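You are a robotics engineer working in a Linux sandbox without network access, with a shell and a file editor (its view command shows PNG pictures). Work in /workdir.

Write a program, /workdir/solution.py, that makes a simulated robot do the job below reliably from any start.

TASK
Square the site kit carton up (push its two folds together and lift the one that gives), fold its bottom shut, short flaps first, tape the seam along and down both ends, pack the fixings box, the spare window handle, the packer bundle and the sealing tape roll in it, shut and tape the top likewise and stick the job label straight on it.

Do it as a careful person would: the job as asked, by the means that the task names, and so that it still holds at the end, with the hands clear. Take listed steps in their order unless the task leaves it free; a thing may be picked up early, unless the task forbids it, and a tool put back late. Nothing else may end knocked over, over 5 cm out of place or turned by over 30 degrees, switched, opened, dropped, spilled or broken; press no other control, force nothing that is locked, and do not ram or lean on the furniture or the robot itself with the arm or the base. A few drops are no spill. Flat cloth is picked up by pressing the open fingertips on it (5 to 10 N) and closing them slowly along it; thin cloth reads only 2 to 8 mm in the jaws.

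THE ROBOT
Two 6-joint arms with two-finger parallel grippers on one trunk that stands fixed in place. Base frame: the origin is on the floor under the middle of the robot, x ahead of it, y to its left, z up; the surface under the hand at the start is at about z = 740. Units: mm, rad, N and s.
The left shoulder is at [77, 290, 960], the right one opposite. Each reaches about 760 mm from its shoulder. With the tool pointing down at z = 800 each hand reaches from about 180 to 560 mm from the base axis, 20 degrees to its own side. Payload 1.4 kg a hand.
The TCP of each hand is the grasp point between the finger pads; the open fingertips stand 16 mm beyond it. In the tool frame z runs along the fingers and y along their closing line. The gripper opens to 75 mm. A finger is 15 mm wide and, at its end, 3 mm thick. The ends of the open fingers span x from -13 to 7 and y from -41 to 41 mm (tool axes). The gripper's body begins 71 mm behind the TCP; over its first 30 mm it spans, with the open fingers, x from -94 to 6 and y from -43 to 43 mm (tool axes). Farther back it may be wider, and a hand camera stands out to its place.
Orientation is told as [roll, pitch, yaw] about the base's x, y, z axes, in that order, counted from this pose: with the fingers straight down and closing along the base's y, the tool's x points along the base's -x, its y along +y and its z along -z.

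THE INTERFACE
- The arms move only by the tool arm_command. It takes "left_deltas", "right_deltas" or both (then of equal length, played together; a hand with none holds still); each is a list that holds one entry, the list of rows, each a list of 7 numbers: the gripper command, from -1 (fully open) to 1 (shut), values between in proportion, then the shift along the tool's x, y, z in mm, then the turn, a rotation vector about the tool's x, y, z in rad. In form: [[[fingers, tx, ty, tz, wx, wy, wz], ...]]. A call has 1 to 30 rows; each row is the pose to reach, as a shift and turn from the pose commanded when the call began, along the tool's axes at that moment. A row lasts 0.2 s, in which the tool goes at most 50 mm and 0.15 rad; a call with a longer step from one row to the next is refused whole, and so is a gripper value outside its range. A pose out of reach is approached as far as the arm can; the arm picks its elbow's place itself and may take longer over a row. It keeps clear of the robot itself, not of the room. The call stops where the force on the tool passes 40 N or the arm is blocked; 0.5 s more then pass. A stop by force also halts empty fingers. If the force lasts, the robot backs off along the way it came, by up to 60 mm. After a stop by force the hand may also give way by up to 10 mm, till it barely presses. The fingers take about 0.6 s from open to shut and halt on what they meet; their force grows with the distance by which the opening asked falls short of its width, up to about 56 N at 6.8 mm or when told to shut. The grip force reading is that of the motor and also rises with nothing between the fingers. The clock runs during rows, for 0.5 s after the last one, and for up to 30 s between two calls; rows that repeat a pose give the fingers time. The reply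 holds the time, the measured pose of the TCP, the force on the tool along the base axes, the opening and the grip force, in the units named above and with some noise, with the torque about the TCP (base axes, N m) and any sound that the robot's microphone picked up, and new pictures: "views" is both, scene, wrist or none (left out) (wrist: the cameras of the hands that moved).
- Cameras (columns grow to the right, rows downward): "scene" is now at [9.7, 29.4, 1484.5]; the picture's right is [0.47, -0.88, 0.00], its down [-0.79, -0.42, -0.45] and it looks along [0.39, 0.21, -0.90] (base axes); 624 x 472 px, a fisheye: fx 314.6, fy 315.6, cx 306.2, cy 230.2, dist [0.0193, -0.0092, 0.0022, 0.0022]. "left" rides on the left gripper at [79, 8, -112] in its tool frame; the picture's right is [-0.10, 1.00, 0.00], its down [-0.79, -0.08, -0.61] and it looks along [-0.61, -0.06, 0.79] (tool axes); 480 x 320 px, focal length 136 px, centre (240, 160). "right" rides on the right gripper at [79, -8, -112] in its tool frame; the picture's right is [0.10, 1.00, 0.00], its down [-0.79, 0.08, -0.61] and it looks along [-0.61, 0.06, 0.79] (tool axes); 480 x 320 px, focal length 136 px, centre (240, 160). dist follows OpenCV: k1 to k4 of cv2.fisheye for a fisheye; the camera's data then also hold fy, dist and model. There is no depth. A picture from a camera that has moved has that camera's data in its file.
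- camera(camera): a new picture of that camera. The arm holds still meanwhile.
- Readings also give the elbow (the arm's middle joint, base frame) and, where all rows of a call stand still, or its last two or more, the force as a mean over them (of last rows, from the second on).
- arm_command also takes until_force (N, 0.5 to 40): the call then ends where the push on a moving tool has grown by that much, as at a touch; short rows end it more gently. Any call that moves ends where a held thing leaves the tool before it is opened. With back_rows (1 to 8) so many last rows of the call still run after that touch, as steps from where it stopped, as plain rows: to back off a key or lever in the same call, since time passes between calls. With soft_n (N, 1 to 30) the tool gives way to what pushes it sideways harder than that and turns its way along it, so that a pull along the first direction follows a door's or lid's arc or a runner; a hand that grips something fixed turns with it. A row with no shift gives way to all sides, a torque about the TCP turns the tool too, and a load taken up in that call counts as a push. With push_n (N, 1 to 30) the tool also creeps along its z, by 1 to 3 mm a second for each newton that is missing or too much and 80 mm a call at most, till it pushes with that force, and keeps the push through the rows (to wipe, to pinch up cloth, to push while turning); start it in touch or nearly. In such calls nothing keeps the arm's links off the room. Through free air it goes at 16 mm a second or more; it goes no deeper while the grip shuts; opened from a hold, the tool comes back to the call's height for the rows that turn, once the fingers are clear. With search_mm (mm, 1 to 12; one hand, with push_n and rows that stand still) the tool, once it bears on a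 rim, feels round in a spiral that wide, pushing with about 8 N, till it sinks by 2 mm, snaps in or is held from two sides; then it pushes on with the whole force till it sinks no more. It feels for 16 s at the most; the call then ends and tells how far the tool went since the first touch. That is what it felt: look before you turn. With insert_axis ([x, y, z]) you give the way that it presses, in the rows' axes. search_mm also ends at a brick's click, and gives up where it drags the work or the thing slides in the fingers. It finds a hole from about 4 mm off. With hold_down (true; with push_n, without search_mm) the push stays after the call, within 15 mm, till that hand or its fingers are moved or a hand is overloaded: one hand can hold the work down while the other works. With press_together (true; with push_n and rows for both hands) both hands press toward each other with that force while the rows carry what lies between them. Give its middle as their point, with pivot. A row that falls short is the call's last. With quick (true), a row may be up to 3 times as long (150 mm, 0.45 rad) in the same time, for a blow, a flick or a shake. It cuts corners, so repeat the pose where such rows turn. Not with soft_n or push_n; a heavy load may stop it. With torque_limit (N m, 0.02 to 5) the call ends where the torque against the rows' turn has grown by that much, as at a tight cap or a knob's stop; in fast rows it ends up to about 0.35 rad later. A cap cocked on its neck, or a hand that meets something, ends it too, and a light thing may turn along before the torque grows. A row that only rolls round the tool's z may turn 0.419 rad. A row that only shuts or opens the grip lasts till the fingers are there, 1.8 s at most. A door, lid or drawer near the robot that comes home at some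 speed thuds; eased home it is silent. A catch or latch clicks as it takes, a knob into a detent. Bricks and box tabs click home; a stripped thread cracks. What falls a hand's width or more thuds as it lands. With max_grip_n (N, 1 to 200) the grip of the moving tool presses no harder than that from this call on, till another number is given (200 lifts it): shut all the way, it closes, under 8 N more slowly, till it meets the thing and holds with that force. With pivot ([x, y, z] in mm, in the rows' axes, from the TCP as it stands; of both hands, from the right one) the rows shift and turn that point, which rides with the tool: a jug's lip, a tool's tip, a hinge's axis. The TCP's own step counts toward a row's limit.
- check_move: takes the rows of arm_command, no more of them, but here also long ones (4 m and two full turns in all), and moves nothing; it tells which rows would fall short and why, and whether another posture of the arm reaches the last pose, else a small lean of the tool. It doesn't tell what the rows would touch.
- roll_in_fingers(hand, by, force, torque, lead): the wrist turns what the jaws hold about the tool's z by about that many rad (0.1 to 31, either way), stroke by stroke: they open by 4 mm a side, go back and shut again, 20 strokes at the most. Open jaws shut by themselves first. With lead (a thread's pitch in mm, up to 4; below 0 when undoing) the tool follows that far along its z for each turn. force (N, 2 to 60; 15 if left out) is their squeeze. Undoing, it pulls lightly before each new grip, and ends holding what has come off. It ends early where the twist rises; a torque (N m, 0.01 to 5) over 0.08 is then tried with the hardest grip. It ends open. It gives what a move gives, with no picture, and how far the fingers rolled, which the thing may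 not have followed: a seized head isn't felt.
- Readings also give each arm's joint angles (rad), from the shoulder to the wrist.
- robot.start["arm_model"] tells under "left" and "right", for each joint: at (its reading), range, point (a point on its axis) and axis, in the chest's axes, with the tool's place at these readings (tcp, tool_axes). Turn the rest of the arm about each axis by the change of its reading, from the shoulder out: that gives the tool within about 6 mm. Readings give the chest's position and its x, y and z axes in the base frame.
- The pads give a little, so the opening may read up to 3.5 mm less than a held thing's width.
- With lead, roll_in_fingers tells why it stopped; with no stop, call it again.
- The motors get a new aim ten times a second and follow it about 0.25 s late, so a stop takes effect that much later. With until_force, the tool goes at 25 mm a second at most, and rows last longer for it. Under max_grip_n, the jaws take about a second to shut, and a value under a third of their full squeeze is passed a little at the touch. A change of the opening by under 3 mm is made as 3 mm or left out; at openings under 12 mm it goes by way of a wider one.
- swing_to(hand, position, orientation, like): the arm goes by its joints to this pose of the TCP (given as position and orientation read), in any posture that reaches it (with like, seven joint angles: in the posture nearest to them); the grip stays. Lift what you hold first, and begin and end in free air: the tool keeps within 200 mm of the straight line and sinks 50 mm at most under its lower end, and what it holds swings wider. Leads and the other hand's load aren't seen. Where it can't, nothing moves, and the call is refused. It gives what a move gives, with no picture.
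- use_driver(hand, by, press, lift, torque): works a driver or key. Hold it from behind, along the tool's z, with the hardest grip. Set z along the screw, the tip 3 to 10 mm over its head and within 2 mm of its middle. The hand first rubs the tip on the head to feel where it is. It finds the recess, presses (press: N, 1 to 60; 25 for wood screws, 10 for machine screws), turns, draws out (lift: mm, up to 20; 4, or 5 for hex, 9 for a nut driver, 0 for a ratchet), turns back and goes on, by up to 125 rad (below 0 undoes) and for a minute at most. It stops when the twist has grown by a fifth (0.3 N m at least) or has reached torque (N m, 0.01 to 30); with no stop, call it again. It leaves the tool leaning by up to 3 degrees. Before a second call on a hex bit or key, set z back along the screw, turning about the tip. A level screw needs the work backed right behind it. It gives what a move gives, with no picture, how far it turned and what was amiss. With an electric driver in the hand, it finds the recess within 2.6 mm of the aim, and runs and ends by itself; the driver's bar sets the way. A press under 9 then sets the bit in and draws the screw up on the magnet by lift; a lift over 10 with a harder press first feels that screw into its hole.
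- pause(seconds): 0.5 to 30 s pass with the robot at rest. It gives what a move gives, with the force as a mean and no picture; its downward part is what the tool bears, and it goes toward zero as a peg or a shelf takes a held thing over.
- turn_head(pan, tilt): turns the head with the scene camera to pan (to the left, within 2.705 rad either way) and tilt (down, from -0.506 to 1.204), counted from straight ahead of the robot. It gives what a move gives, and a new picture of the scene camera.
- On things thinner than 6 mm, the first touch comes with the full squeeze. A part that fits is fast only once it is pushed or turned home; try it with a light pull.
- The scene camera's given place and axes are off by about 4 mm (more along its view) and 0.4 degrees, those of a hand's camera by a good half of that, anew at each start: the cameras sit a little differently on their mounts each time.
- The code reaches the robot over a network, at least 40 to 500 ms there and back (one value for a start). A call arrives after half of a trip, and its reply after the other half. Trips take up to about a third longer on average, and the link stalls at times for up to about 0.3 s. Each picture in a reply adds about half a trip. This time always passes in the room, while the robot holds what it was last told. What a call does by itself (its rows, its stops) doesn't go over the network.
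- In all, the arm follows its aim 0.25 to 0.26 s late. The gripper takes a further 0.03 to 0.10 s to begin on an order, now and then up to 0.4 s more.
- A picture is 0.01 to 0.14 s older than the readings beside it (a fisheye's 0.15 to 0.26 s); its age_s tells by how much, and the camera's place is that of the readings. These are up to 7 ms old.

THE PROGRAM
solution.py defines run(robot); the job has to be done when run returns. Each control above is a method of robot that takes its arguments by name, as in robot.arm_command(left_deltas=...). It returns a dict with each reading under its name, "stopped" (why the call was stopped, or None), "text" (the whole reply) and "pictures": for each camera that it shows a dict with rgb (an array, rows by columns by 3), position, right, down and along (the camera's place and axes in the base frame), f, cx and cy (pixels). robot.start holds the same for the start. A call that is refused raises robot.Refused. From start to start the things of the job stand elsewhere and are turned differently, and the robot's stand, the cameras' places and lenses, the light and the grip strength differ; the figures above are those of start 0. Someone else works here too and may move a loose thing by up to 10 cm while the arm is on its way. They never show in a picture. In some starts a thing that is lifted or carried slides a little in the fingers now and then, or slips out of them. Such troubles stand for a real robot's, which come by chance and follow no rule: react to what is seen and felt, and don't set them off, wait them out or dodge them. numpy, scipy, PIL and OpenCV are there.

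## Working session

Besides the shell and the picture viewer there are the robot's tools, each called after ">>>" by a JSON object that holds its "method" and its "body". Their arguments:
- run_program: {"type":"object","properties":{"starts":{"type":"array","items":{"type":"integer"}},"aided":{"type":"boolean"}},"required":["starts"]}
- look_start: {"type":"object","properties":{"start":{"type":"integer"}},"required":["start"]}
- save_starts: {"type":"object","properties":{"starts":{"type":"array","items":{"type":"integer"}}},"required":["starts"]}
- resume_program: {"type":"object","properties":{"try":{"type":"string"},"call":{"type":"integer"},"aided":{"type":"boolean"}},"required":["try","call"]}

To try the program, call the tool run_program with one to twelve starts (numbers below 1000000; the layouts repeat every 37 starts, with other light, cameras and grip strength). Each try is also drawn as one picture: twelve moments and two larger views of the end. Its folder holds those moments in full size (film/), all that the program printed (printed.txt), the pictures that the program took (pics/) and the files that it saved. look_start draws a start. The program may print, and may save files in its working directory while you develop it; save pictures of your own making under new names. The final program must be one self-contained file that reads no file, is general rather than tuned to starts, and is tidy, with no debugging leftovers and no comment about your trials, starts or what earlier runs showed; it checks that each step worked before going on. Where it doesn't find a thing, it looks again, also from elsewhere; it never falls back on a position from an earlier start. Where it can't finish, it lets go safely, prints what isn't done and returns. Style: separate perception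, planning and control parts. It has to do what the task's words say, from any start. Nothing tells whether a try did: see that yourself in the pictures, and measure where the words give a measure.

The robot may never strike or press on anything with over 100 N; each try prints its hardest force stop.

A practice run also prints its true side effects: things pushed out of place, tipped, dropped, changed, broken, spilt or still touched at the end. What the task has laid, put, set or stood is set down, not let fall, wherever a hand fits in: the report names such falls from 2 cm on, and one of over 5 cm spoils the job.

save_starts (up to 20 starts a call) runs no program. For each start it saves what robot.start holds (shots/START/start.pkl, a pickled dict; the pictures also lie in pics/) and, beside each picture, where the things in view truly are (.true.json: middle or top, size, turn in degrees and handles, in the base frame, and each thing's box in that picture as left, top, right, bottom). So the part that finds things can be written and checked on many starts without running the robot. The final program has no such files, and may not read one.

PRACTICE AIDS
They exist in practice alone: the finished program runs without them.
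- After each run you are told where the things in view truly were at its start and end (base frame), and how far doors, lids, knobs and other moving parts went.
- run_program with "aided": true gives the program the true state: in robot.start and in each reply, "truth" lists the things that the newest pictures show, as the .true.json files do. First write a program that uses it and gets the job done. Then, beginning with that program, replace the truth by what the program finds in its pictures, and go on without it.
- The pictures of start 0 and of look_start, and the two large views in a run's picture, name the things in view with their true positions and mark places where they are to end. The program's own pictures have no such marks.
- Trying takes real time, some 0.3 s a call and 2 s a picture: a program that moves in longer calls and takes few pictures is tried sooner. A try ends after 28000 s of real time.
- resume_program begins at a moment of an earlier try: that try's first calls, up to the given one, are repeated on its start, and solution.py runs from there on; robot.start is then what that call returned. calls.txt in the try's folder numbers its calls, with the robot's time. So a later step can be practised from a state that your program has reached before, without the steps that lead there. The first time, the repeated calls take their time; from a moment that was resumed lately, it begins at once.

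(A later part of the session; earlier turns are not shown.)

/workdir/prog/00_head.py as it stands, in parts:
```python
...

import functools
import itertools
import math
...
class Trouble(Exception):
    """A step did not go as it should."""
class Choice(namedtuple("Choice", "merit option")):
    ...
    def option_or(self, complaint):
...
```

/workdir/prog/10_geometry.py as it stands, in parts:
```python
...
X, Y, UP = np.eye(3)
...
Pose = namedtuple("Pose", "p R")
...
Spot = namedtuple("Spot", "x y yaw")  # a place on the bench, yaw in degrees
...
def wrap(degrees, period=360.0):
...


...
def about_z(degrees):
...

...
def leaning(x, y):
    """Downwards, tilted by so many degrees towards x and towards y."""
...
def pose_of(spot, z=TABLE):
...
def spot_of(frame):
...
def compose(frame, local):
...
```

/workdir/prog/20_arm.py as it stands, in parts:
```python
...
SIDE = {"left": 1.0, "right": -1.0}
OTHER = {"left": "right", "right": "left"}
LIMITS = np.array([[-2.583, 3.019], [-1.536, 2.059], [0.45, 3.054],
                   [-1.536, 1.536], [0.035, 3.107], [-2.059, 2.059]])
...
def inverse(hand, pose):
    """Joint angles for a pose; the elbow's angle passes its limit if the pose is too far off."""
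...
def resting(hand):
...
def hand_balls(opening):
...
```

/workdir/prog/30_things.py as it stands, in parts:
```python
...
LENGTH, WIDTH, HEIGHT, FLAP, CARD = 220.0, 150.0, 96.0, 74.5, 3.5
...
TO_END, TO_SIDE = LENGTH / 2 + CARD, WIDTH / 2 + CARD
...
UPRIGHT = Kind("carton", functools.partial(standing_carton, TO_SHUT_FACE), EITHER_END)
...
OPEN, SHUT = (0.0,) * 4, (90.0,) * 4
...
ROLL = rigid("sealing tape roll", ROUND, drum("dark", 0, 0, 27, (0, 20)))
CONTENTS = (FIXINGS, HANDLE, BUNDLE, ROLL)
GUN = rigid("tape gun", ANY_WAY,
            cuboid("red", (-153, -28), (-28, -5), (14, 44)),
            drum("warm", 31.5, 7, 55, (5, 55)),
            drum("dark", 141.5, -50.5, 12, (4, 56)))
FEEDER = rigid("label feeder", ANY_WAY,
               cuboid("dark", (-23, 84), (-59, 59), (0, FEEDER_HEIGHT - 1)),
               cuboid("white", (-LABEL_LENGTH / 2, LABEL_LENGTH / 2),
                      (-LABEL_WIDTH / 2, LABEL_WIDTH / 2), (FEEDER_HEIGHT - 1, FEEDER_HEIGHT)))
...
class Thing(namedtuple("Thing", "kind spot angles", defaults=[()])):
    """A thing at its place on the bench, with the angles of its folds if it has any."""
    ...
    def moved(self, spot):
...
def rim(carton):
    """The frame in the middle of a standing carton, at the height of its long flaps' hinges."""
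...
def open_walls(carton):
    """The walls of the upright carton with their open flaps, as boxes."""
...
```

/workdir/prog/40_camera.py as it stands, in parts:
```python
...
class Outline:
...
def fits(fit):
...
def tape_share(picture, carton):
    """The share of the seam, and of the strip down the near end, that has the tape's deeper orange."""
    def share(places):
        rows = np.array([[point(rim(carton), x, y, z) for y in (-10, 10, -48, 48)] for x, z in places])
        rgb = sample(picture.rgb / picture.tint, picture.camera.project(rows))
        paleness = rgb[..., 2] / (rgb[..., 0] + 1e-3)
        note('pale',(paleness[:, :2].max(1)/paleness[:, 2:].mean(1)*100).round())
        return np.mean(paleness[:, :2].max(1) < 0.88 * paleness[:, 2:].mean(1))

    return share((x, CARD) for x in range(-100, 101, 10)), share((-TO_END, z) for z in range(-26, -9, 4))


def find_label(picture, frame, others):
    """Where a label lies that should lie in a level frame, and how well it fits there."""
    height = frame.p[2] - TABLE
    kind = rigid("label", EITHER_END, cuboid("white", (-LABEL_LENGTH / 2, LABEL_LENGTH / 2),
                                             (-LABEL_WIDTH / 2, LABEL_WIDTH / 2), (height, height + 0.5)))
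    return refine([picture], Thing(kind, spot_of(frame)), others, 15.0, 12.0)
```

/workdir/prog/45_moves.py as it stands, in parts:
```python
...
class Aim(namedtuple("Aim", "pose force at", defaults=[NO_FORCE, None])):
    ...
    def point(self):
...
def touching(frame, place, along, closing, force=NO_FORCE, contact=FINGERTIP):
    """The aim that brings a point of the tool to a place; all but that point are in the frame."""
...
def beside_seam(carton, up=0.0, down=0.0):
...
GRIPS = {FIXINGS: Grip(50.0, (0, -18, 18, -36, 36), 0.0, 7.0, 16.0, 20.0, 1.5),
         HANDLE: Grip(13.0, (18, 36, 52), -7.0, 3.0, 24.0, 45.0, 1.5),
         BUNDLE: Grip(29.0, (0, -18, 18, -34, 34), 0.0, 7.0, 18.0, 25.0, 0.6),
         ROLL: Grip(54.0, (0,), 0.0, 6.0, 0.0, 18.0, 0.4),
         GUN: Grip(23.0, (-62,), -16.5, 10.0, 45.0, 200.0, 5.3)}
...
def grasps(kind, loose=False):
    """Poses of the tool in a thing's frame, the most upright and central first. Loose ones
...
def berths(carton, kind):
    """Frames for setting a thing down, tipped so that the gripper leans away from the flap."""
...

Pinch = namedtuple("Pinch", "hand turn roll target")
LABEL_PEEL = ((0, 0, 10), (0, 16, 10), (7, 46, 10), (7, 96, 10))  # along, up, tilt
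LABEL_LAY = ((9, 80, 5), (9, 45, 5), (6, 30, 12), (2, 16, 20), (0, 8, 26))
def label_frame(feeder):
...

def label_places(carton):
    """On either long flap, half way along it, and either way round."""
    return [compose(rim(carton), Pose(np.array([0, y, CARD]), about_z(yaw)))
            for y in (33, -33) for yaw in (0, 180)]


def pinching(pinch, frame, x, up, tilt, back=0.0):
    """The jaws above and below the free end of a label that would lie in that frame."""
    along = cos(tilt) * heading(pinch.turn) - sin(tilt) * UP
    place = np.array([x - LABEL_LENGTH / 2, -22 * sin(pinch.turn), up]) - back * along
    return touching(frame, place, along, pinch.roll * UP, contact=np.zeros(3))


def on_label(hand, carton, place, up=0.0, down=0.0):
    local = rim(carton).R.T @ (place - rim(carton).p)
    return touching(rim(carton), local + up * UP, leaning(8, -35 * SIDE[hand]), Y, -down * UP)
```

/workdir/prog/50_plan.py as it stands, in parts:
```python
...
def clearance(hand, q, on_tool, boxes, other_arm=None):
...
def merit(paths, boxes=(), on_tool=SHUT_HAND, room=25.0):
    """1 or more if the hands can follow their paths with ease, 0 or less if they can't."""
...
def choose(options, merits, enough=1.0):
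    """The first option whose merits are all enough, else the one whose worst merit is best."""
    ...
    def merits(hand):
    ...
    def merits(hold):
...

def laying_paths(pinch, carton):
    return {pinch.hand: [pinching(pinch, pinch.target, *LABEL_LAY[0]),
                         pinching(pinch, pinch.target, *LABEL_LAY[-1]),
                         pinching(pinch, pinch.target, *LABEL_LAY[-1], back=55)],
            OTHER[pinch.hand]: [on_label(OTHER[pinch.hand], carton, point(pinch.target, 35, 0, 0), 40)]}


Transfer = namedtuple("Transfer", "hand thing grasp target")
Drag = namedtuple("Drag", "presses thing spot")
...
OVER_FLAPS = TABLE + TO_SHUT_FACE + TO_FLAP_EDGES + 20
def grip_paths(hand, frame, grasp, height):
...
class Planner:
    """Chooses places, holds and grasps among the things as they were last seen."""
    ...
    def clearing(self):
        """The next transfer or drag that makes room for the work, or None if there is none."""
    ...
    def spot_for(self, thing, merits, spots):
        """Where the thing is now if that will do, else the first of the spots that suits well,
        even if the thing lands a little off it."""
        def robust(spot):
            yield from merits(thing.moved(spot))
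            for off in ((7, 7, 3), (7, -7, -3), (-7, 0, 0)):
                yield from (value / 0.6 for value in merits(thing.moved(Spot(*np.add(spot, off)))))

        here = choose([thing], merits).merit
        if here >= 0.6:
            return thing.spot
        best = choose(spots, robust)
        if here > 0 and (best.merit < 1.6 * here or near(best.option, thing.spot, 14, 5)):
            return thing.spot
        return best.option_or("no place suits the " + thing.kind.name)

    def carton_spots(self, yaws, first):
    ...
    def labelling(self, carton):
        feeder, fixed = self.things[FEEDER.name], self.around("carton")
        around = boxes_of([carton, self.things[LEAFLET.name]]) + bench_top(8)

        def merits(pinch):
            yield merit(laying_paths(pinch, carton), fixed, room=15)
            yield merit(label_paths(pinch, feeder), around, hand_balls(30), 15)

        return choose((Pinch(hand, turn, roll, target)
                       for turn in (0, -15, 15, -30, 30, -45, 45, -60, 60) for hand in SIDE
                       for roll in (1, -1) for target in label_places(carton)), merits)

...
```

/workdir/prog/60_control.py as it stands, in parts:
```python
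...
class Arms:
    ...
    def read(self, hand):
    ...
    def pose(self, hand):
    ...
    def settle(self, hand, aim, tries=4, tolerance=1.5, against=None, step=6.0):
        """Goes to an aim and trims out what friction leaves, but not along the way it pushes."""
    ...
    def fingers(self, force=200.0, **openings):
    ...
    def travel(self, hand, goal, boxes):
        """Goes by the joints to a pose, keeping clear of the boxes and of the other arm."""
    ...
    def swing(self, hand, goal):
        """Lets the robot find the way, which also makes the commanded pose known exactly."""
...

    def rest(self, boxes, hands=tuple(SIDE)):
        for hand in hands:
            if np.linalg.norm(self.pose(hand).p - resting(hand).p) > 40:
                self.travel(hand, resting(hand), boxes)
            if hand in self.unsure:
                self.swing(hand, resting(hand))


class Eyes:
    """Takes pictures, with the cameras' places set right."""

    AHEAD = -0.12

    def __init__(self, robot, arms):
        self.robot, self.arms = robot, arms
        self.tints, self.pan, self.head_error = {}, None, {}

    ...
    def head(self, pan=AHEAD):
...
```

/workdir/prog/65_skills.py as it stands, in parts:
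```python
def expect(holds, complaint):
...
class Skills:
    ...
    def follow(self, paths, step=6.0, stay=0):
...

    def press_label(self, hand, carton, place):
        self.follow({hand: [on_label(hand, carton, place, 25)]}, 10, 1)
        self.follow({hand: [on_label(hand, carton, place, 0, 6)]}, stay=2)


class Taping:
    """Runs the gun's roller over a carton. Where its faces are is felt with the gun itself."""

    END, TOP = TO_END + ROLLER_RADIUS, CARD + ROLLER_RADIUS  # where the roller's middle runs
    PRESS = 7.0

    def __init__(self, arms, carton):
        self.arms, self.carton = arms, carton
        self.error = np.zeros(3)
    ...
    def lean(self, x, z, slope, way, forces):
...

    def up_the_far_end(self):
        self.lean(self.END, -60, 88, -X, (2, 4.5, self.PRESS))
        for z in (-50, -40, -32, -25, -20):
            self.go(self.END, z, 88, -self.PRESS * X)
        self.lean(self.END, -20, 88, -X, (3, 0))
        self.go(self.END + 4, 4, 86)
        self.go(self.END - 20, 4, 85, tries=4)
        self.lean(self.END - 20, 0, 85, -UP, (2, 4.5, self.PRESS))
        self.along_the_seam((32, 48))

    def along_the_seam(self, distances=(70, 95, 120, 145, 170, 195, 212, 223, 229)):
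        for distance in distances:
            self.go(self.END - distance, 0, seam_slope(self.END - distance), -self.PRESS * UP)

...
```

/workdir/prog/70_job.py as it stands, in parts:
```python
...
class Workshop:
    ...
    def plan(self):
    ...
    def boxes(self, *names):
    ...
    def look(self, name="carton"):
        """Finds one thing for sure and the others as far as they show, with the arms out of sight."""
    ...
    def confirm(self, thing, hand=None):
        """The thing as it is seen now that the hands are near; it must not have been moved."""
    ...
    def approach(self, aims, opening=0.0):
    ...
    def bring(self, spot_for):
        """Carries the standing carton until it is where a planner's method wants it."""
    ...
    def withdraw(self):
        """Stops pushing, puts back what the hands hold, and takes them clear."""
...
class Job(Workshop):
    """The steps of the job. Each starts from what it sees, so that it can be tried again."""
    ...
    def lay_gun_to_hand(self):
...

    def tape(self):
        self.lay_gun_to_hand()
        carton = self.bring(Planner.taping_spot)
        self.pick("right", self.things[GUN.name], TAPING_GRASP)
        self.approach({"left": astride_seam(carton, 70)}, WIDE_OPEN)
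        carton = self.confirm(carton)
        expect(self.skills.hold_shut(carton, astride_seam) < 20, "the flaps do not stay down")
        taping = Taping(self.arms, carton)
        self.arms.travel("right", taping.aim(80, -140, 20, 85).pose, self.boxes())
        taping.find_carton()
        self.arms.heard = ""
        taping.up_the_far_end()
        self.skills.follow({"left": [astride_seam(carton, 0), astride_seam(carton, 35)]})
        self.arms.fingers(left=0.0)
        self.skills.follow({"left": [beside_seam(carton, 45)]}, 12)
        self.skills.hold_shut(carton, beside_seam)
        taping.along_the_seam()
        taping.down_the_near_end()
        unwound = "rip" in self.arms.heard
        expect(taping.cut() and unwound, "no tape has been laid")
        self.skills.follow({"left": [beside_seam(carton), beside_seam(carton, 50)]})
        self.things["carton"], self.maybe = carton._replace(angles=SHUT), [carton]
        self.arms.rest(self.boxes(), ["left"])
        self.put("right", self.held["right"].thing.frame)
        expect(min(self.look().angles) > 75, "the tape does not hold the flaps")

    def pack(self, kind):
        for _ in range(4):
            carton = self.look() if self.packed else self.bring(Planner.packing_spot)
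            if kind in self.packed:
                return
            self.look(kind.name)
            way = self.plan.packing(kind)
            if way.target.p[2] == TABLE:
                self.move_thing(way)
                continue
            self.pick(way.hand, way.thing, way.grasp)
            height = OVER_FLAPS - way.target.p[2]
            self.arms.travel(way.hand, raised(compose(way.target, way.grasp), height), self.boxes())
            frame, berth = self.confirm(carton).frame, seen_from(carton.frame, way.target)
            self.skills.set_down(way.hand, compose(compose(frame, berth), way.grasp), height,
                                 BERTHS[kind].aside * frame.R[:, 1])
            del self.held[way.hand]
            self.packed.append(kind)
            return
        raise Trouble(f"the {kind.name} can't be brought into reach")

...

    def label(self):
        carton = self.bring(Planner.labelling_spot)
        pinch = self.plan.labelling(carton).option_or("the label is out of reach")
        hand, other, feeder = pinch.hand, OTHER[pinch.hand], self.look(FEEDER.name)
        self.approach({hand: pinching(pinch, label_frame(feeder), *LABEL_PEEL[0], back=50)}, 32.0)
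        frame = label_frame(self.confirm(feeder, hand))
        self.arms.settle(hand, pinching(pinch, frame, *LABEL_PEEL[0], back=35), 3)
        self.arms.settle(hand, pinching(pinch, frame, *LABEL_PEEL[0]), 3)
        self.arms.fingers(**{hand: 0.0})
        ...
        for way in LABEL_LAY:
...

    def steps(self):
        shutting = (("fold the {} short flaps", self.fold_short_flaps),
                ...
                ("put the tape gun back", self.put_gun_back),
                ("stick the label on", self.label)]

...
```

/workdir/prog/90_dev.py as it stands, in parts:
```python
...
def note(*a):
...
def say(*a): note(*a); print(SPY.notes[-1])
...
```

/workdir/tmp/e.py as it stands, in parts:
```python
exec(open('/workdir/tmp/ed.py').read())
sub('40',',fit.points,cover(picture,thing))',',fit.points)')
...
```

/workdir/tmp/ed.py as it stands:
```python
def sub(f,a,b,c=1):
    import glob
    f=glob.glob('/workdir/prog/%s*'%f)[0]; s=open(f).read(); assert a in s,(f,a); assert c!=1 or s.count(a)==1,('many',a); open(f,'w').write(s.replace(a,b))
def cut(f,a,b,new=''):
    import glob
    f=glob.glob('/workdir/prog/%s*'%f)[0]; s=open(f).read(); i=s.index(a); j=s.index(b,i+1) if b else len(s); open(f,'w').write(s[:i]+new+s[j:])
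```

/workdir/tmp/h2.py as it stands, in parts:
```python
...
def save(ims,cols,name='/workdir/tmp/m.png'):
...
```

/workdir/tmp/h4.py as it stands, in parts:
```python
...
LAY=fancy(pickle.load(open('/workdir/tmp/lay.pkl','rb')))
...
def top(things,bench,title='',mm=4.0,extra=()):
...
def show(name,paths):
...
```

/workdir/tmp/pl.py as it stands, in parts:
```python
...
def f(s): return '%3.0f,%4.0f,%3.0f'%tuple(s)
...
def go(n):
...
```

```bash
cd /workdir; cat > tmp/e1.py <<'E'
exec(open('tmp/ed.py').read())
sub('40','''        note('pale',(paleness[:, :2].max(1)/paleness[:, 2:].mean(1)*100).round())
''','')
sub('40','< 0.88 * paleness','< 0.92 * paleness')
sub('40','''    return share((x, CARD) for x in range(-100, 101, 10)), share((-TO_END, z) for z in range(-26, -9, 4))
''','''    return share((x, CARD) for x in range(-100, 101, 10)), share((-TO_END, z) for z in range(-26, -13, 3))
''')
sub('40','def find_label(picture, frame, others):','def find_label(picture, frame):')
sub('40','spot_of(frame)), others, 15.0, 12.0)','spot_of(frame)), [], 15.0, 12.0)')
# label planning in the carton's frame
sub('45','Pinch = namedtuple("Pinch", "hand turn roll target")','Pinch = namedtuple("Pinch", "hand turn roll place")')
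cut('45','def label_places(carton):','def pinching(','''# On either long flap, half way along it, and either way round, in the rim's frame.
LABEL_PLACES = [Pose(np.array([0, y, CARD]), about_z(yaw)) for y in (33, -33) for yaw in (0, 180)]


''')
cut('45','def on_label(',None,'''def on_label(hand, carton, label, x, up=0.0, down=0.0):
    place = rim(carton).R.T @ (point(label, x, 0, up) - rim(carton).p)
    return touching(rim(carton), place, leaning(8, -35 * SIDE[hand]), Y, -down * UP)


''')
cut('50','def laying_paths(','Transfer = ','''def laying_paths(pinch, carton):
    target, other = compose(rim(carton), pinch.place), OTHER[pinch.hand]
    return {pinch.hand: [pinching(pinch, target, *LABEL_LAY[0]), pinching(pinch, target, *LABEL_LAY[-1]),
                         pinching(pinch, target, *LABEL_LAY[-1], back=55)],
            other: [on_label(other, carton, target, x, 40) for x in (48, -48)]}


''')
sub('50','Pinch(hand, turn, roll, target)','Pinch(hand, turn, roll, place)')
sub('50','for target in label_places(carton)), merits)','for place in LABEL_PLACES), merits)')
cut('65','    def press_label(','class Taping:','''    def peel_label(self, pinch, frame):
        for back in (35, 0):
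            self.arms.settle(pinch.hand, pinching(pinch, frame, *LABEL_PEEL[0], back=back), 3)
        self.arms.fingers(**{pinch.hand: 0.0})
        self.follow({pinch.hand: [pinching(pinch, frame, *way) for way in LABEL_PEEL]}, 4)

    def press_label(self, hand, carton, label, x):
        """From above and in one spot, because wiping would drag the carton."""
        self.follow({hand: [on_label(hand, carton, label, x, 22)]}, 10, 1)
        self.follow({hand: [on_label(hand, carton, label, x, 0, 6)]}, stay=2)

    def let_label_go(self, pinch, target):
        self.arms.fingers(**{pinch.hand: 8.0})
        self.follow({pinch.hand: [pinching(pinch, target, *LABEL_LAY[-1], back=55)]}, 3)


''')
cut('65','    def up_the_far_end(self):','        self.go(self.END + 4, 4, 86)','''    def up_the_far_end(self):
        for press in (self.PRESS, self.PRESS + 2):
            self.arms.heard = ""
            self.lean(self.END, -60, 88, -X, (2, 4.5, press))
            for z in (-50, -40, -32, -25, -20):
                self.go(self.END, z, 88, -press * X)
            self.lean(self.END, -20, 88, -X, (3, 0))
            if "rip" in self.arms.heard:
                break
            self.go(self.END + 12, -60, 88, tries=2)
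        else:
            raise Trouble("the tape does not take hold")
''')
cut('70','    def tape(self):','        self.lay_gun_to_hand()','''    def taped(self):
        carton = self.look()
        seam, end = tape_share(self.eyes.head(), carton)
        note('taped',seam,end,np.array(carton.angles))
        return min(carton.angles) > 75 and seam > 0.8 and end > 0.5

    def tape(self):
        if not self.taped():
            self.run_the_gun_over()
            self.withdraw()
            expect(self.taped(), "the tape does not lie along the seam and down the end")

    def run_the_gun_over(self):
''')
sub('70','''        self.arms.heard = ""
        taping.up_the_far_end()''','''        taping.up_the_far_end()''')
cut('70','        unwound = "rip"','    def pack(','''        self.things["carton"], self.maybe = carton._replace(angles=SHUT), [carton]
        expect(taping.cut(), "the tape is not cut")
        self.skills.follow({"left": [beside_seam(carton), beside_seam(carton, 50)]})
        self.arms.rest(self.boxes(), ["left"])

''')
cut('70','    def label(self):','    def steps(self):','''    def take_label(self):
        carton = self.bring(Planner.labelling_spot)
        pinch = self.plan.labelling(carton).option_or("the label is out of reach")
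        feeder = self.look(FEEDER.name)
        self.approach({pinch.hand: pinching(pinch, label_frame(feeder), *LABEL_PEEL[0], back=50)}, 32.0)
        frame = label_frame(self.confirm(feeder, pinch.hand))
        self.skills.peel_label(pinch, frame)
        self.approach({pinch.hand: pinching(pinch, compose(rim(carton), pinch.place), *LABEL_LAY[0])})
        left_behind = find_label(self.eyes.head(), frame)[1]
        note('feeder',left_behind.support,left_behind.points)
        expect(left_behind.points < 20 or left_behind.support < 0.6, "the label has stayed on its feeder")
        self.pinch = pinch

    def lay_label(self):
        """The other hand presses the label's far part on before the fingers let its end go."""
        pinch, carton = self.pinch, self.things["carton"]
        if self.arms.asked[pinch.hand] > 0:
            return
        if self.arms.at_rest(pinch.hand):
            carton = self.look()
            self.approach({pinch.hand: pinching(pinch, compose(rim(carton), pinch.place), *LABEL_LAY[0])})
        target, other = compose(rim(self.confirm(carton)), pinch.place), OTHER[pinch.hand]
        for way in LABEL_LAY:
            self.arms.settle(pinch.hand, pinching(pinch, target, *way), 2, step=4)
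        self.approach({other: on_label(other, carton, target, 35, 50)})
        self.skills.press_label(other, carton, target, 35)
        self.skills.let_label_go(pinch, target)
        self.skills.follow({other: [on_label(other, carton, target, 35, 50)]})

    def label_on(self, carton):
        target = compose(rim(carton), self.pinch.place)
        label, fit = find_label(self.eyes.head(), target)
        note('label',np.array(label.spot)-spot_of(target),fit.support,fit.points)
        expect(fits(fit), "the label is not seen on the carton")
        return pose_of(label.spot, target.p[2])

    def press_label_on(self):
        carton, hand = self.look(), OTHER[self.pinch.hand]
        label = self.label_on(carton)
        self.approach({hand: on_label(hand, carton, label, 48, 50)})
        for x in range(48, -49, -16):
            self.skills.press_label(hand, carton, label, x)
            self.skills.follow({hand: [on_label(hand, carton, label, x, 22)]})
        carton = self.look()
        skew = wrap(spot_of(self.label_on(carton)).yaw - carton.spot.yaw, 180)
        if abs(skew) > 6:
            print(f"The label has stuck {abs(skew):.0f} degrees askew.")

''')
cut('70','''                ("stick the label on", self.label)]''',None,'''                ("take the label", self.take_label),
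                ("lay it on the carton", self.lay_label),
                ("press it on", self.press_label_on)]

    def attempt(self, step, tries=5):
        """Runs a step, and after a trouble takes the hands clear and runs it again."""
        for n in range(tries):
            try:
                if n:
                    self.withdraw()
                return step()
            except (Trouble, self.arms.robot.Refused) as trouble:
                say('TROUBLE',trouble)
                complaint = str(trouble)
        raise Trouble(complaint)

    def leave(self):
        """Leaves an unfinished job as tidy as it can be left."""
        for step in (self.withdraw, self.put_gun_back) if GUN in self.homes else (self.withdraw,):
            with contextlib.suppress(Trouble):
                self.attempt(step, 2)


def run(robot):
    job = Job(robot)
    steps = job.steps()
    for n, (_, step) in enumerate(steps):
        try:
            job.attempt(step)
        except Trouble as trouble:
            job.leave()
            print(f"Stopped because {trouble}. Not done:", "; ".join(name for name, _ in steps[n:]))
            return
    print("The carton is packed, taped and labelled.")
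''')
sub('00','import functools\n','import contextlib\nimport functools\n')
cut('60','    def rest(self','class Eyes','''    def at_rest(self, hand):
        return np.linalg.norm(self.pose(hand).p - resting(hand).p) < 40

    def rest(self, boxes, hands=tuple(SIDE)):
        for hand in hands:
            if not self.at_rest(hand):
                self.travel(hand, resting(hand), boxes)
            if hand in self.unsure:
                self.swing(hand, resting(hand))


''')
sub('50','''        best = choose(spots, robust)
        if here > 0''','''        best = choose(spots, robust)
        if best.merit < 0.3:
            best = max(best, choose(map(thing.moved, spots), merits), key=lambda choice: choice.merit)
            best = best._replace(option=getattr(best.option, "spot", best.option))
        if here > 0''')
E
python3 tmp/e1.py; cat > tmp/a.py <<'E'
exec(open('/workdir/tmp/pl.py').read().split("if __name__")[0])
_sf=Planner.spot_for
def sf(self,thing,merits,spots):
    r=None
    try: r=_sf(self,thing,merits,spots)
    except Trouble: pass
    if r is None or min(merits(thing.moved(r)))<0.7:
        R=sorted(((min(v:=list(merits(thing.moved(s)))),s,v) for s in spots[:160]),key=lambda t:-t[0])
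        print('  ',sys._getframe(1).f_code.co_name,r)
        for m,s,v in R[:3]: print('     ',f(s),np.round(v,1))
    if r is None: raise Trouble('none')
    return r
Planner.spot_for=sf
from multiprocessing import Pool
def g(n): print(go(n)[0][:330],flush=True)
for n in sys.argv[1:]: g(int(n))
E
(OMP_NUM_THREADS=1 timeout 550 python3 tmp/a.py 1 13 17 8 > tmp/o1.txt 2>&1 &  OMP_NUM_THREADS=1 timeout 550 python3 tmp/a.py 31 11 15 33 > tmp/o2.txt 2>&1; wait); cat tmp/o1.txt tmp/o2.txt
```

```text
   taping_spot Spot(x=375, y=-160, yaw=-24)
      405,-100,-30 [2.9 0.3 1.3 3.8 0.3]
      405, -80,-30 [2.9 1.2 2.8 3.8 0.2]
      405, -60,-30 [2.9 1.3 3.4 1.7 0.2]
   taping_spot Spot(x=375, y=-160, yaw=-24)
      375,-160,-19 [2.3 2.7 1.  2.5 0.7]
      375,-140,-19 [2.3 2.9 2.4 1.8 0.7]
      375,-160,-24 [2.3 2.7 2.3 1.3 0.6]
   taping_spot Spot(x=405, y=-60, yaw=-30)
      405,  60,-30 [1.8 0.9 1.7 4.  3.7 0. ]
      405,  80,-30 [1.2 0.7 1.4 4.  3.9 0. ]
      405, 100,-30 [ 0.6  0.2  1.1  4.1  4.1 -0. ]
   taping_spot Spot(x=405, y=-60, yaw=-30)
      405, -60,-30 [2.9 0.9 1.2 1.5 3.2 0.2]
      405,-100,-30 [2.9 0.9 1.2 1.2 2.4 0.2]
      390,-120,-24 [2.6 0.9 2.2 2.2 1.9 0.2]
 1 fr207 F 480, -70,-103 p(0/0) f(0/0) s(0/0) drag 400, -75,-100(3.8 [(10, 1.0), (10, -1.0)]) up 405, -20,-90(1.4 52/24) T >F375,-160,-24(5.3) t(0/0)507,-525, 48(1.8) E >435,-140,  0(1.3) end 420, -80,-12(1.5) upr 405, -80,-20(1.5) P >360, 140,-20(1.0) 1.0 f(18/0) 1.0 w(18/0) 0.0 p(0/0) 1.0 p(40/0) 1.1 s(0/0) T >405, -60,-30(1.0
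   taping_spot Spot(x=450, y=-20, yaw=-24)
      450, -20,-24 [0.8 0.7 3.4 1.4 1.9]
      450,   0,-24 [0.8 0.5 3.8 2.7 1.6]
      435,  40,-24 [0.5 0.8 4.2 4.  1.1]
   taping_spot Spot(x=450, y=-20, yaw=-24)
      450, -20,-24 [0.8 0.7 3.4 1.4 1.9]
      450,   0,-24 [0.8 0.5 3.8 2.7 1.6]
      435,  40,-24 [0.5 0.8 4.2 4.  1.1]
   packing_spot Spot(x=435, y=140, yaw=-20)
      435, 140,-20 [0.3 0.3 1.  1. ]
      435, 120,-20 [0.5 0.2 1.  1. ]
      465, -20,-20 [1.1 0.  0.1 1. ]
   packing_spot Spot(x=435, y=140, yaw=-20)
      435, 140,-20 [0.3 0.3 1.  1. ]
      435, 120,-20 [0.5 0.2 1.  1. ]
      450, 140,-20 [0.1 0.  1.  1. ]
13 fr367 F 474, -98,-60 p(0/0) f(15/0) w(19/12) drag 480, -75,-80(1.7 [(10, 1.0), (10, -1.0)]) up 435, -20,-80(1.8 52/16) T >F450, -20,-24(6.0) t(30/0)491,-575, 42(1.8) E end 495, -20,-12(0.9) upr 465, -20,-20(1.1) P >435, 140,-20(0.3) 0.2 f(18/0) 0.1 w(15/0) 1.0 w(18/0) 1.0 p(40/0) 0.3 s(0/0) T >450, -80,-19(0.8) t(15/0) L l 0(
   taping_spot Spot(x=450, y=-20, yaw=-24)
      450, -20,-24 [0.8 0.7 3.4 1.4 1.9]
      450,   0,-24 [0.8 0.5 3.8 2.7 1.6]
      435,  40,-24 [0.5 0.8 4.2 4.  1.1]
   taping_spot Spot(x=450, y=-20, yaw=-24)
      450, -20,-24 [0.8 0.7 3.4 1.4 1.9]
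      450,   0,-24 [0.8 0.5 3.8 2.7 1.6]
      435,  40,-24 [0.5 0.8 4.2 4.  1.1]
   packing_spot Spot(x=435, y=160, yaw=-20)
      435, 160,-20 [0.5 0.4 1.  1. ]
      435, 140,-20 [0.5 0.3 1.  1. ]
      435, 120,-20 [0.5 0.2 1.  1. ]
   packing_spot Spot(x=435, y=160, yaw=-20)
      435, 160,-20 [0.5 0.4 1.  1. ]
      435, 140,-20 [0.5 0.3 1.  1. ]
      435, 120,-20 [0.5 0.2 1.  1. ]
17 fr368 F 536,-121,-89 f(0/0) w(30/0) s(45/0) DRAGl p(30/0) up 450,   0,-80(1.3 52/8) T >F450, -20,-24(4.8) t(15/0)493,-575, 43(1.0) E end 495, -20,-12(0.9) upr 465, -20,-20(1.0) P >435, 160,-20(0.5) 1.0 f(18/0) 0.1 w(30/0) 1.0 w(18/0) 1.0 p(40/0) 0.4 s(0/0) T >450, -80,-19(0.8) t(15/0) L l 0(2.0) t 1 0 0 6 0 0 19 1 1 0
   squaring_spot Spot(x=380, y=-200, yaw=np.float64(-70.0))
      380,-200,-70 [6.8 0.4 1.1 1.  3.3]
      380,-175,-70 [6.8 0.4 0.8 1.2 3.3]
      380,-200,-80 [9.1 2.9 0.4 1.4 0. ]
   taping_spot Spot(x=360, y=-160, yaw=-19)
      405,  40,-30 [0.1 0.4 1.8 1.3 0.2]
      405,  40,-24 [0.1 1.8 1.4 4.1 0.1]
      405,  60,-30 [0.5 0.1 1.9 1.6 0.2]
   taping_spot Spot(x=360, y=-160, yaw=-19)
      375,-160,-24 [0.5 2.7 2.3 1.3 0.6]
      360,-160,-19 [0.8 2.3 1.2 2.2 0.4]
      375,-160,-30 [0.9 1.1 1.8 0.4 0.8]
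 8 fr265 F 401,-276,-67 s(0/0) w(12/12) f(15/0) p(18/18) drag 380,-200,-70(3.3 [(34, 1.0), (10, -1.0)]) up 375, -20,-90(1.0 52/30) T >F360,-160,-19(4.4) t(23/22)414,-675, 28(1.7) E >375, 100,-12(0.9) end 405,  60,-12(1.0) upr 375,  60,-20(1.2) P 0.0 FAIL Trouble('no way is found to pack the fixings box') t 1 6 0 7 0 1 0
   squaring_spot Spot(x=380, y=-75, yaw=np.float64(-70.0))
      380, -75,-70 [11.5  0.4  0.5  1.   1.8]
      380,-150,-70 [11.5  0.1  1.9  1.5  0. ]
      380,-150,-80 [13.8  0.1  1.4  1.5  0. ]
   taping_spot Spot(x=420, y=-100, yaw=-24)
      390, 160,-24 [ 0.9 -0.   1.5  3.8  4.   0. ]
      390, 140,-24 [ 0.6 -0.1  1.9  3.8  4.  -0.3]
      390, 100,-30 [ 0.  -0.2  1.5  4.   4.  -0.3]
   taping_spot Spot(x=420, y=-100, yaw=-24)
      435,-120,-24 [1.1 0.9 1.8 1.5 3.5 0.5]
      435,-100,-24 [0.5 0.9 1.7 2.8 3.6 0.9]
      420,-120,-24 [1.3 0.9 2.1 1.8 3.  0.4]
31 fr220 F 391,-267,  6 f(0/0) w(0/0) s(0/0) drag 380, -75,-70(1.8 [(22, 1.0), (10, -1.0)]) up 375, -20,-90(1.7 42/30) T >F405,-120,-19(4.4) t(0/0)494,-550, 45(1.8) E >420,-160,  0(1.3) end 405, -80,  0(1.2) upr 405,-120,-20(1.3) P >360, 100,-20(1.0) 0.6 f(9/0) 1.0 w(18/0) 1.0 p(40/0) 1.1 s(0/0) T >420,-100,-24(0.7) t(0/0) L l -
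   folding_spot Spot(x=435, y=-40, yaw=-80)
      435, -60,-80 [1.1 0.7 3.2]
      450, -40,-80 [0.8 0.7 1.8]
      435, -40,-80 [0.7 1.  4.6]
   folding_spot Spot(x=435, y=-40, yaw=-80)
      435, -60,-80 [1.1 0.7 3.2]
      450, -40,-80 [0.8 0.7 1.8]
      435, -40,-80 [0.7 1.  4.6]
   taping_spot Spot(x=450, y=-20, yaw=-24)
      450, -20,-24 [0.8 0.7 3.4 1.4 1.9]
      435,-100,-19 [0.6 2.9 1.2 1.3 1.4]
      435, -80,-24 [0.6 1.2 2.2 3.4 1.7]
   taping_spot Spot(x=450, y=-20, yaw=-24)
      450, -20,-24 [0.8 0.7 3.4 1.4 1.9]
      435, -80,-24 [0.6 1.2 2.2 3.4 1.7]
      435, -80,-19 [0.6 3.4 3.1 2.5 1.7]
   packing_spot None
      465, -20,-20 [1.  0.  0.1 1. ]
      450, -20,-20 [0.8 0.  0.1 1. ]
      480, -20,-20 [0.9 0.  0.1 1. ]
11 fr363 F 516,-266,-66 s(0/0) p(0/0) w(0/0) f(30/0) LEFT fixings box drag 480,-200,-90(2.8 [(45, 1.0), (10, -1.0)]) up 465, -80,-60(2.2 52/16) >F435, -40,-80(4.6) T >F450, -20,-24(5.1) t(32/11)462,-625, 36(1.2) E end 495, -20,  0(0.9) upr 465, -20,-20(1.0) P FAIL Trouble('none') t 1 0 1 10 0 0
   folding_spot Spot(x=435, y=-40, yaw=-80)
      435, -60,-80 [1.1 0.7 3.2]
      450, -40,-80 [0.8 0.7 1.8]
      435, -40,-80 [0.7 1.  4.6]
   folding_spot Spot(x=435, y=-40, yaw=-80)
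      435, -60,-80 [1.1 0.7 3.2]
      450, -40,-80 [0.8 0.7 1.8]
      435, -40,-80 [0.7 1.  4.6]
   taping_spot Spot(x=450, y=-20, yaw=-24)
      450, -20,-24 [0.8 0.7 3.4 1.4 1.9]
      435,   0,-19 [0.6 2.7 3.4 2.6 1.6]
      435, -20,-24 [0.6 1.6 3.5 2.2 1.5]
   taping_spot Spot(x=450, y=-20, yaw=-24)
      450, -20,-24 [0.8 0.7 3.4 1.4 1.9]
      435,   0,-19 [0.6 2.7 3.4 2.6 1.6]
      435, -20,-24 [0.6 1.6 3.5 2.2 1.5]
   packing_spot None
      465, -20,-20 [1.1 0.  0.1 1. ]
      450, -20,-20 [0.8 0.  0.1 1. ]
      480, -20,-20 [1.  0.  0.1 1. ]
15 fr367 F 524,-206,-98 s(0/0) p(0/0) w(0/0) f(30/0) LEFT fixings box drag 500,-175,-90(3.0 [(34, 1.0), (10, -1.0)]) up 465, -80,-60(2.5 52/16) >F435, -40,-80(4.6) T >F450, -20,-24(5.1) t(37/22)441,-650, 32(1.5) E end 495, -20,  0(0.9) upr 465, -20,-20(1.1) P FAIL Trouble('none') t 1 0 1 10 0 0
   folding_spot Spot(x=420, y=-60, yaw=-80)
      435, -60,-80 [1.1 0.7 3.2]
      420, -40,-80 [0.6 1.3 6.6]
      420, -60,-80 [0.6 1.  5.5]
   folding_spot Spot(x=420, y=-60, yaw=-80)
      435, -60,-80 [1.1 0.7 3.2]
      420, -40,-80 [0.6 1.3 6. ]
      420, -60,-80 [0.6 1.  5.5]
   taping_spot Spot(x=450, y=-20, yaw=-24)
      450, -20,-24 [0.8 0.7 3.4 1.4 1.9]
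      435,   0,-19 [0.6 2.7 3.4 2.6 1.6]
      435, -20,-24 [0.6 1.6 3.5 2.2 1.5]
   taping_spot Spot(x=450, y=-20, yaw=-24)
      450, -20,-24 [0.8 0.7 3.4 1.4 1.9]
      435,   0,-19 [0.6 2.7 3.4 2.6 1.6]
      435, -20,-24 [0.6 1.6 3.5 2.2 1.5]
   packing_spot None
      465, -20,-20 [1.  0.  0.1 1. ]
      450, -20,-20 [0.8 0.  0.1 1. ]
      480, -20,-20 [0.9 0.  0.1 1. ]
33 fr365 F 557,-251,-122 s(0/0) f(0/0) p(15/0) DRAGl LEFT window handle drag 480,-200,-90(2.1 [(45, 1.0), (10, -1.0)]) up 465, -80,-60(2.2 52/16) >F420, -60,-80(5.5) T >F450, -20,-24(6.0) t(46/11)439,-650, 32(2.4) E end 495, -20,-12(0.9) upr 465, -20,-20(1.0) P FAIL Trouble('none') t 1 0 1 13 0 0
```

```bash
cd /workdir; cat > tmp/a.py <<'E'
exec(open('/workdir/tmp/pl.py').read().split("if __name__")[0])
ims=[]
for n in (1,8,31,11,13,15,17,33,12):
    L=LAY[n]; T=dict(L['things']); P=Planner(L['bench'],T); T0=list(T.values())
    for k in range(10):
        tr=P.clearing()
        if not tr: break
        T[tr.thing.kind.name]=tr.thing.moved(tr.spot) if isinstance(tr,Drag) else Thing(tr.thing.kind,spot_of(tr.target))
    ims.append(top(T.values(),L['bench'],'%d left %.0f'%(n,P.left),3.0,extra=[t for t in T0 if t.kind in CONTENTS])[30:290,10:440])
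save(ims,3)
print([(n,int(Planner(L['bench'],{}).front),int(Planner(L['bench'],{}).left)) for n,L in (LAY.items() if isinstance(LAY,dict) else enumerate(LAY))])
E
OMP_NUM_THREADS=1 python3 tmp/a.py
```

```text
[(0, 259, 466), (1, 207, 517), (2, 258, 362), (3, 313, 504), (4, 257, 460), (5, 221, 365), (6, 308, 418), (7, 314, 410), (8, 264, 314), (9, 262, 409), (10, 312, 470), (11, 362, 359), (12, 265, 363), (13, 366, 527), (14, 208, 416), (15, 366, 417), (16, 264, 419), (17, 368, 468), (18, 259, 419), (19, 212, 467), (20, 218, 454), (21, 214, 521), (22, 308, 312), (23, 259, 373), (24, 266, 414), (25, 260, 361), (26, 212, 360), (27, 257, 312), (28, 260, 365), (29, 267, 364), (30, 310, 473), (31, 219, 366), (32, 314, 316), (33, 364, 363), (34, 317, 416), (35, 209, 370), (36, 314, 523)]
```

View /workdir/tmp/m.png

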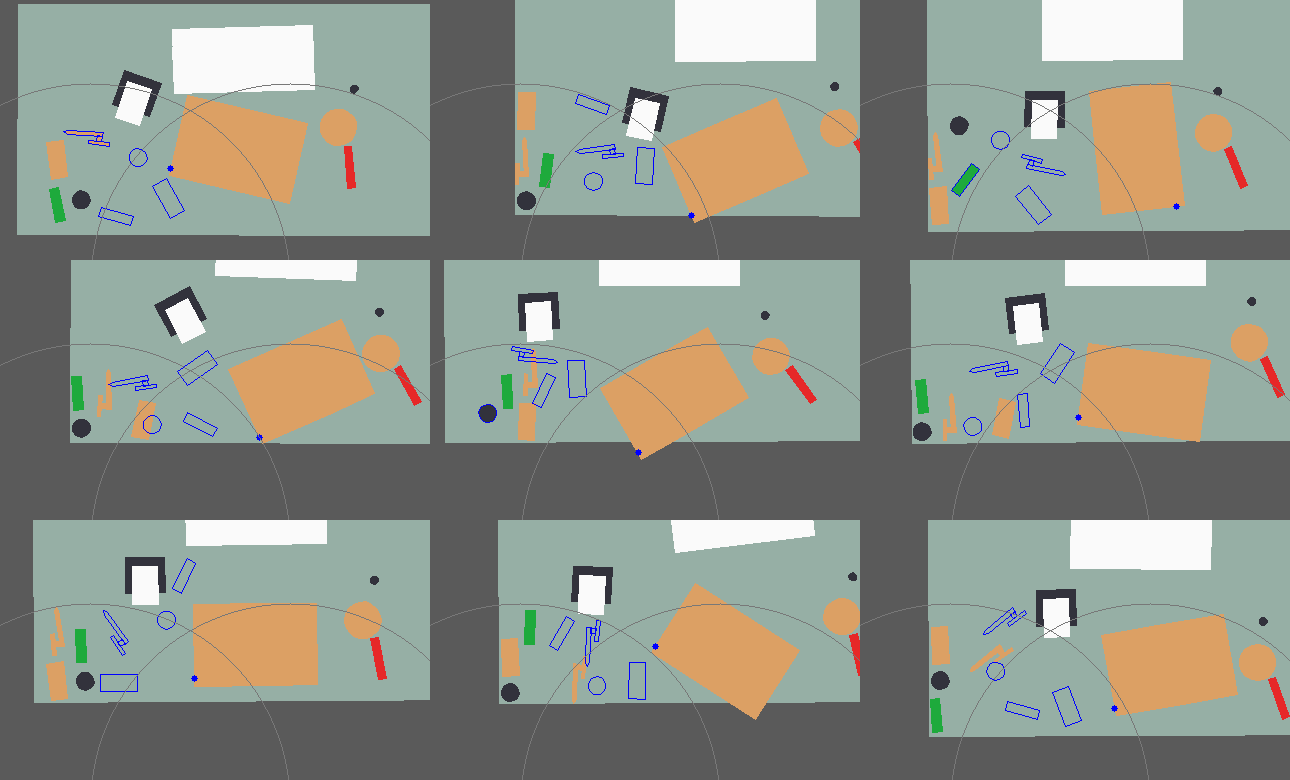

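```bash
cd /workdir; cat > tmp/a.py <<'E'
exec(open('/workdir/tmp/h4.py').read())
def best(carton,kind,B=None,H=None):
    hand, walls = hand_balls(GRIPS[kind].width + 6), open_walls(carton)
    return choose(itertools.product(grasps(kind), B or berths(carton, kind)), lambda way: [merit(grip_paths("left", way[1], way[0], (H or OVER_FLAPS) - way[1].p[2]), walls, hand, 7)])
for yaw in (-20,-35):
  for x in (405,425,445):
    print(yaw,x,' | '.join(' '.join('%.1f'%best(Thing(UPRIGHT,Spot(x,y,yaw),OPEN),k).merit for k in CONTENTS) for y in (-20,20,60,100,140)))
c=Thing(UPRIGHT,Spot(425,60,-20),OPEN)
for g in grasps(ROLL)[:14]:
    b=berths(c,ROLL)[1]; P=grip_paths('left',b,g,OVER_FLAPS-b.p[2]); 
    if g.R[0,0]<0: print(g.R[:,2].round(2),end=' '); show('%.0f'%clearance('left',inverse('left',P['left'][0].pose),hand_balls(60),open_walls(c)),P)
print(LIMITS)
E
OMP_NUM_THREADS=1 python3 tmp/a.py
```

```text
-20 405 1.0 1.0 1.0 0.0 | 1.0 1.0 1.0 0.0 | 1.0 1.0 1.0 0.6 | 1.0 1.0 1.0 0.8 | 1.0 1.0 1.0 0.9
-20 425 0.5 0.1 1.0 0.0 | 1.0 1.0 1.0 0.0 | 1.0 1.0 1.0 0.0 | 1.0 1.0 1.0 0.3 | 1.0 1.0 1.0 0.6
-20 445 0.0 0.1 1.0 0.0 | 1.0 0.1 1.0 0.0 | 1.0 1.0 1.0 0.0 | 1.0 1.0 1.0 0.0 | 1.0 1.0 1.0 0.0
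-35 405 1.0 0.5 1.0 0.0 | 1.0 1.0 1.0 0.0 | 1.0 1.0 1.0 0.0 | 1.0 1.0 1.0 0.3 | 1.0 1.0 1.0 0.6
-35 425 0.0 0.1 1.0 0.0 | 1.0 1.0 1.0 0.0 | 1.0 1.0 1.0 0.0 | 1.0 1.0 1.0 0.0 | 1.0 1.0 1.0 0.2
-35 445 0.0 0.1 1.0 0.0 | 0.0 0.1 1.0 0.0 | 1.0 1.0 1.0 0.0 | 1.0 1.0 1.0 0.0 | 1.0 1.0 1.0 0.0
[ 0.  0. -1.] 8        l   48 -23/4+
[ 0.2  0.  -1. ] -6       l   76  20
[-0.2  0.  -1. ] -4       l   11/4+ -37/3-
[ 0.3  0.  -0.9] -15      l  103  48
[-0.3  0.  -0.9] -4       l  -31/3- -50/3-
[ 0.5  0.  -0.9] -2       l  120  77
[-0.5  0.  -0.9] 4        l  -48/3- -63/3-
[[-2.6  3. ]
 [-1.5  2.1]
 [ 0.5  3.1]
 [-1.5  1.5]
 [ 0.   3.1]
 [-2.1  2.1]]
```

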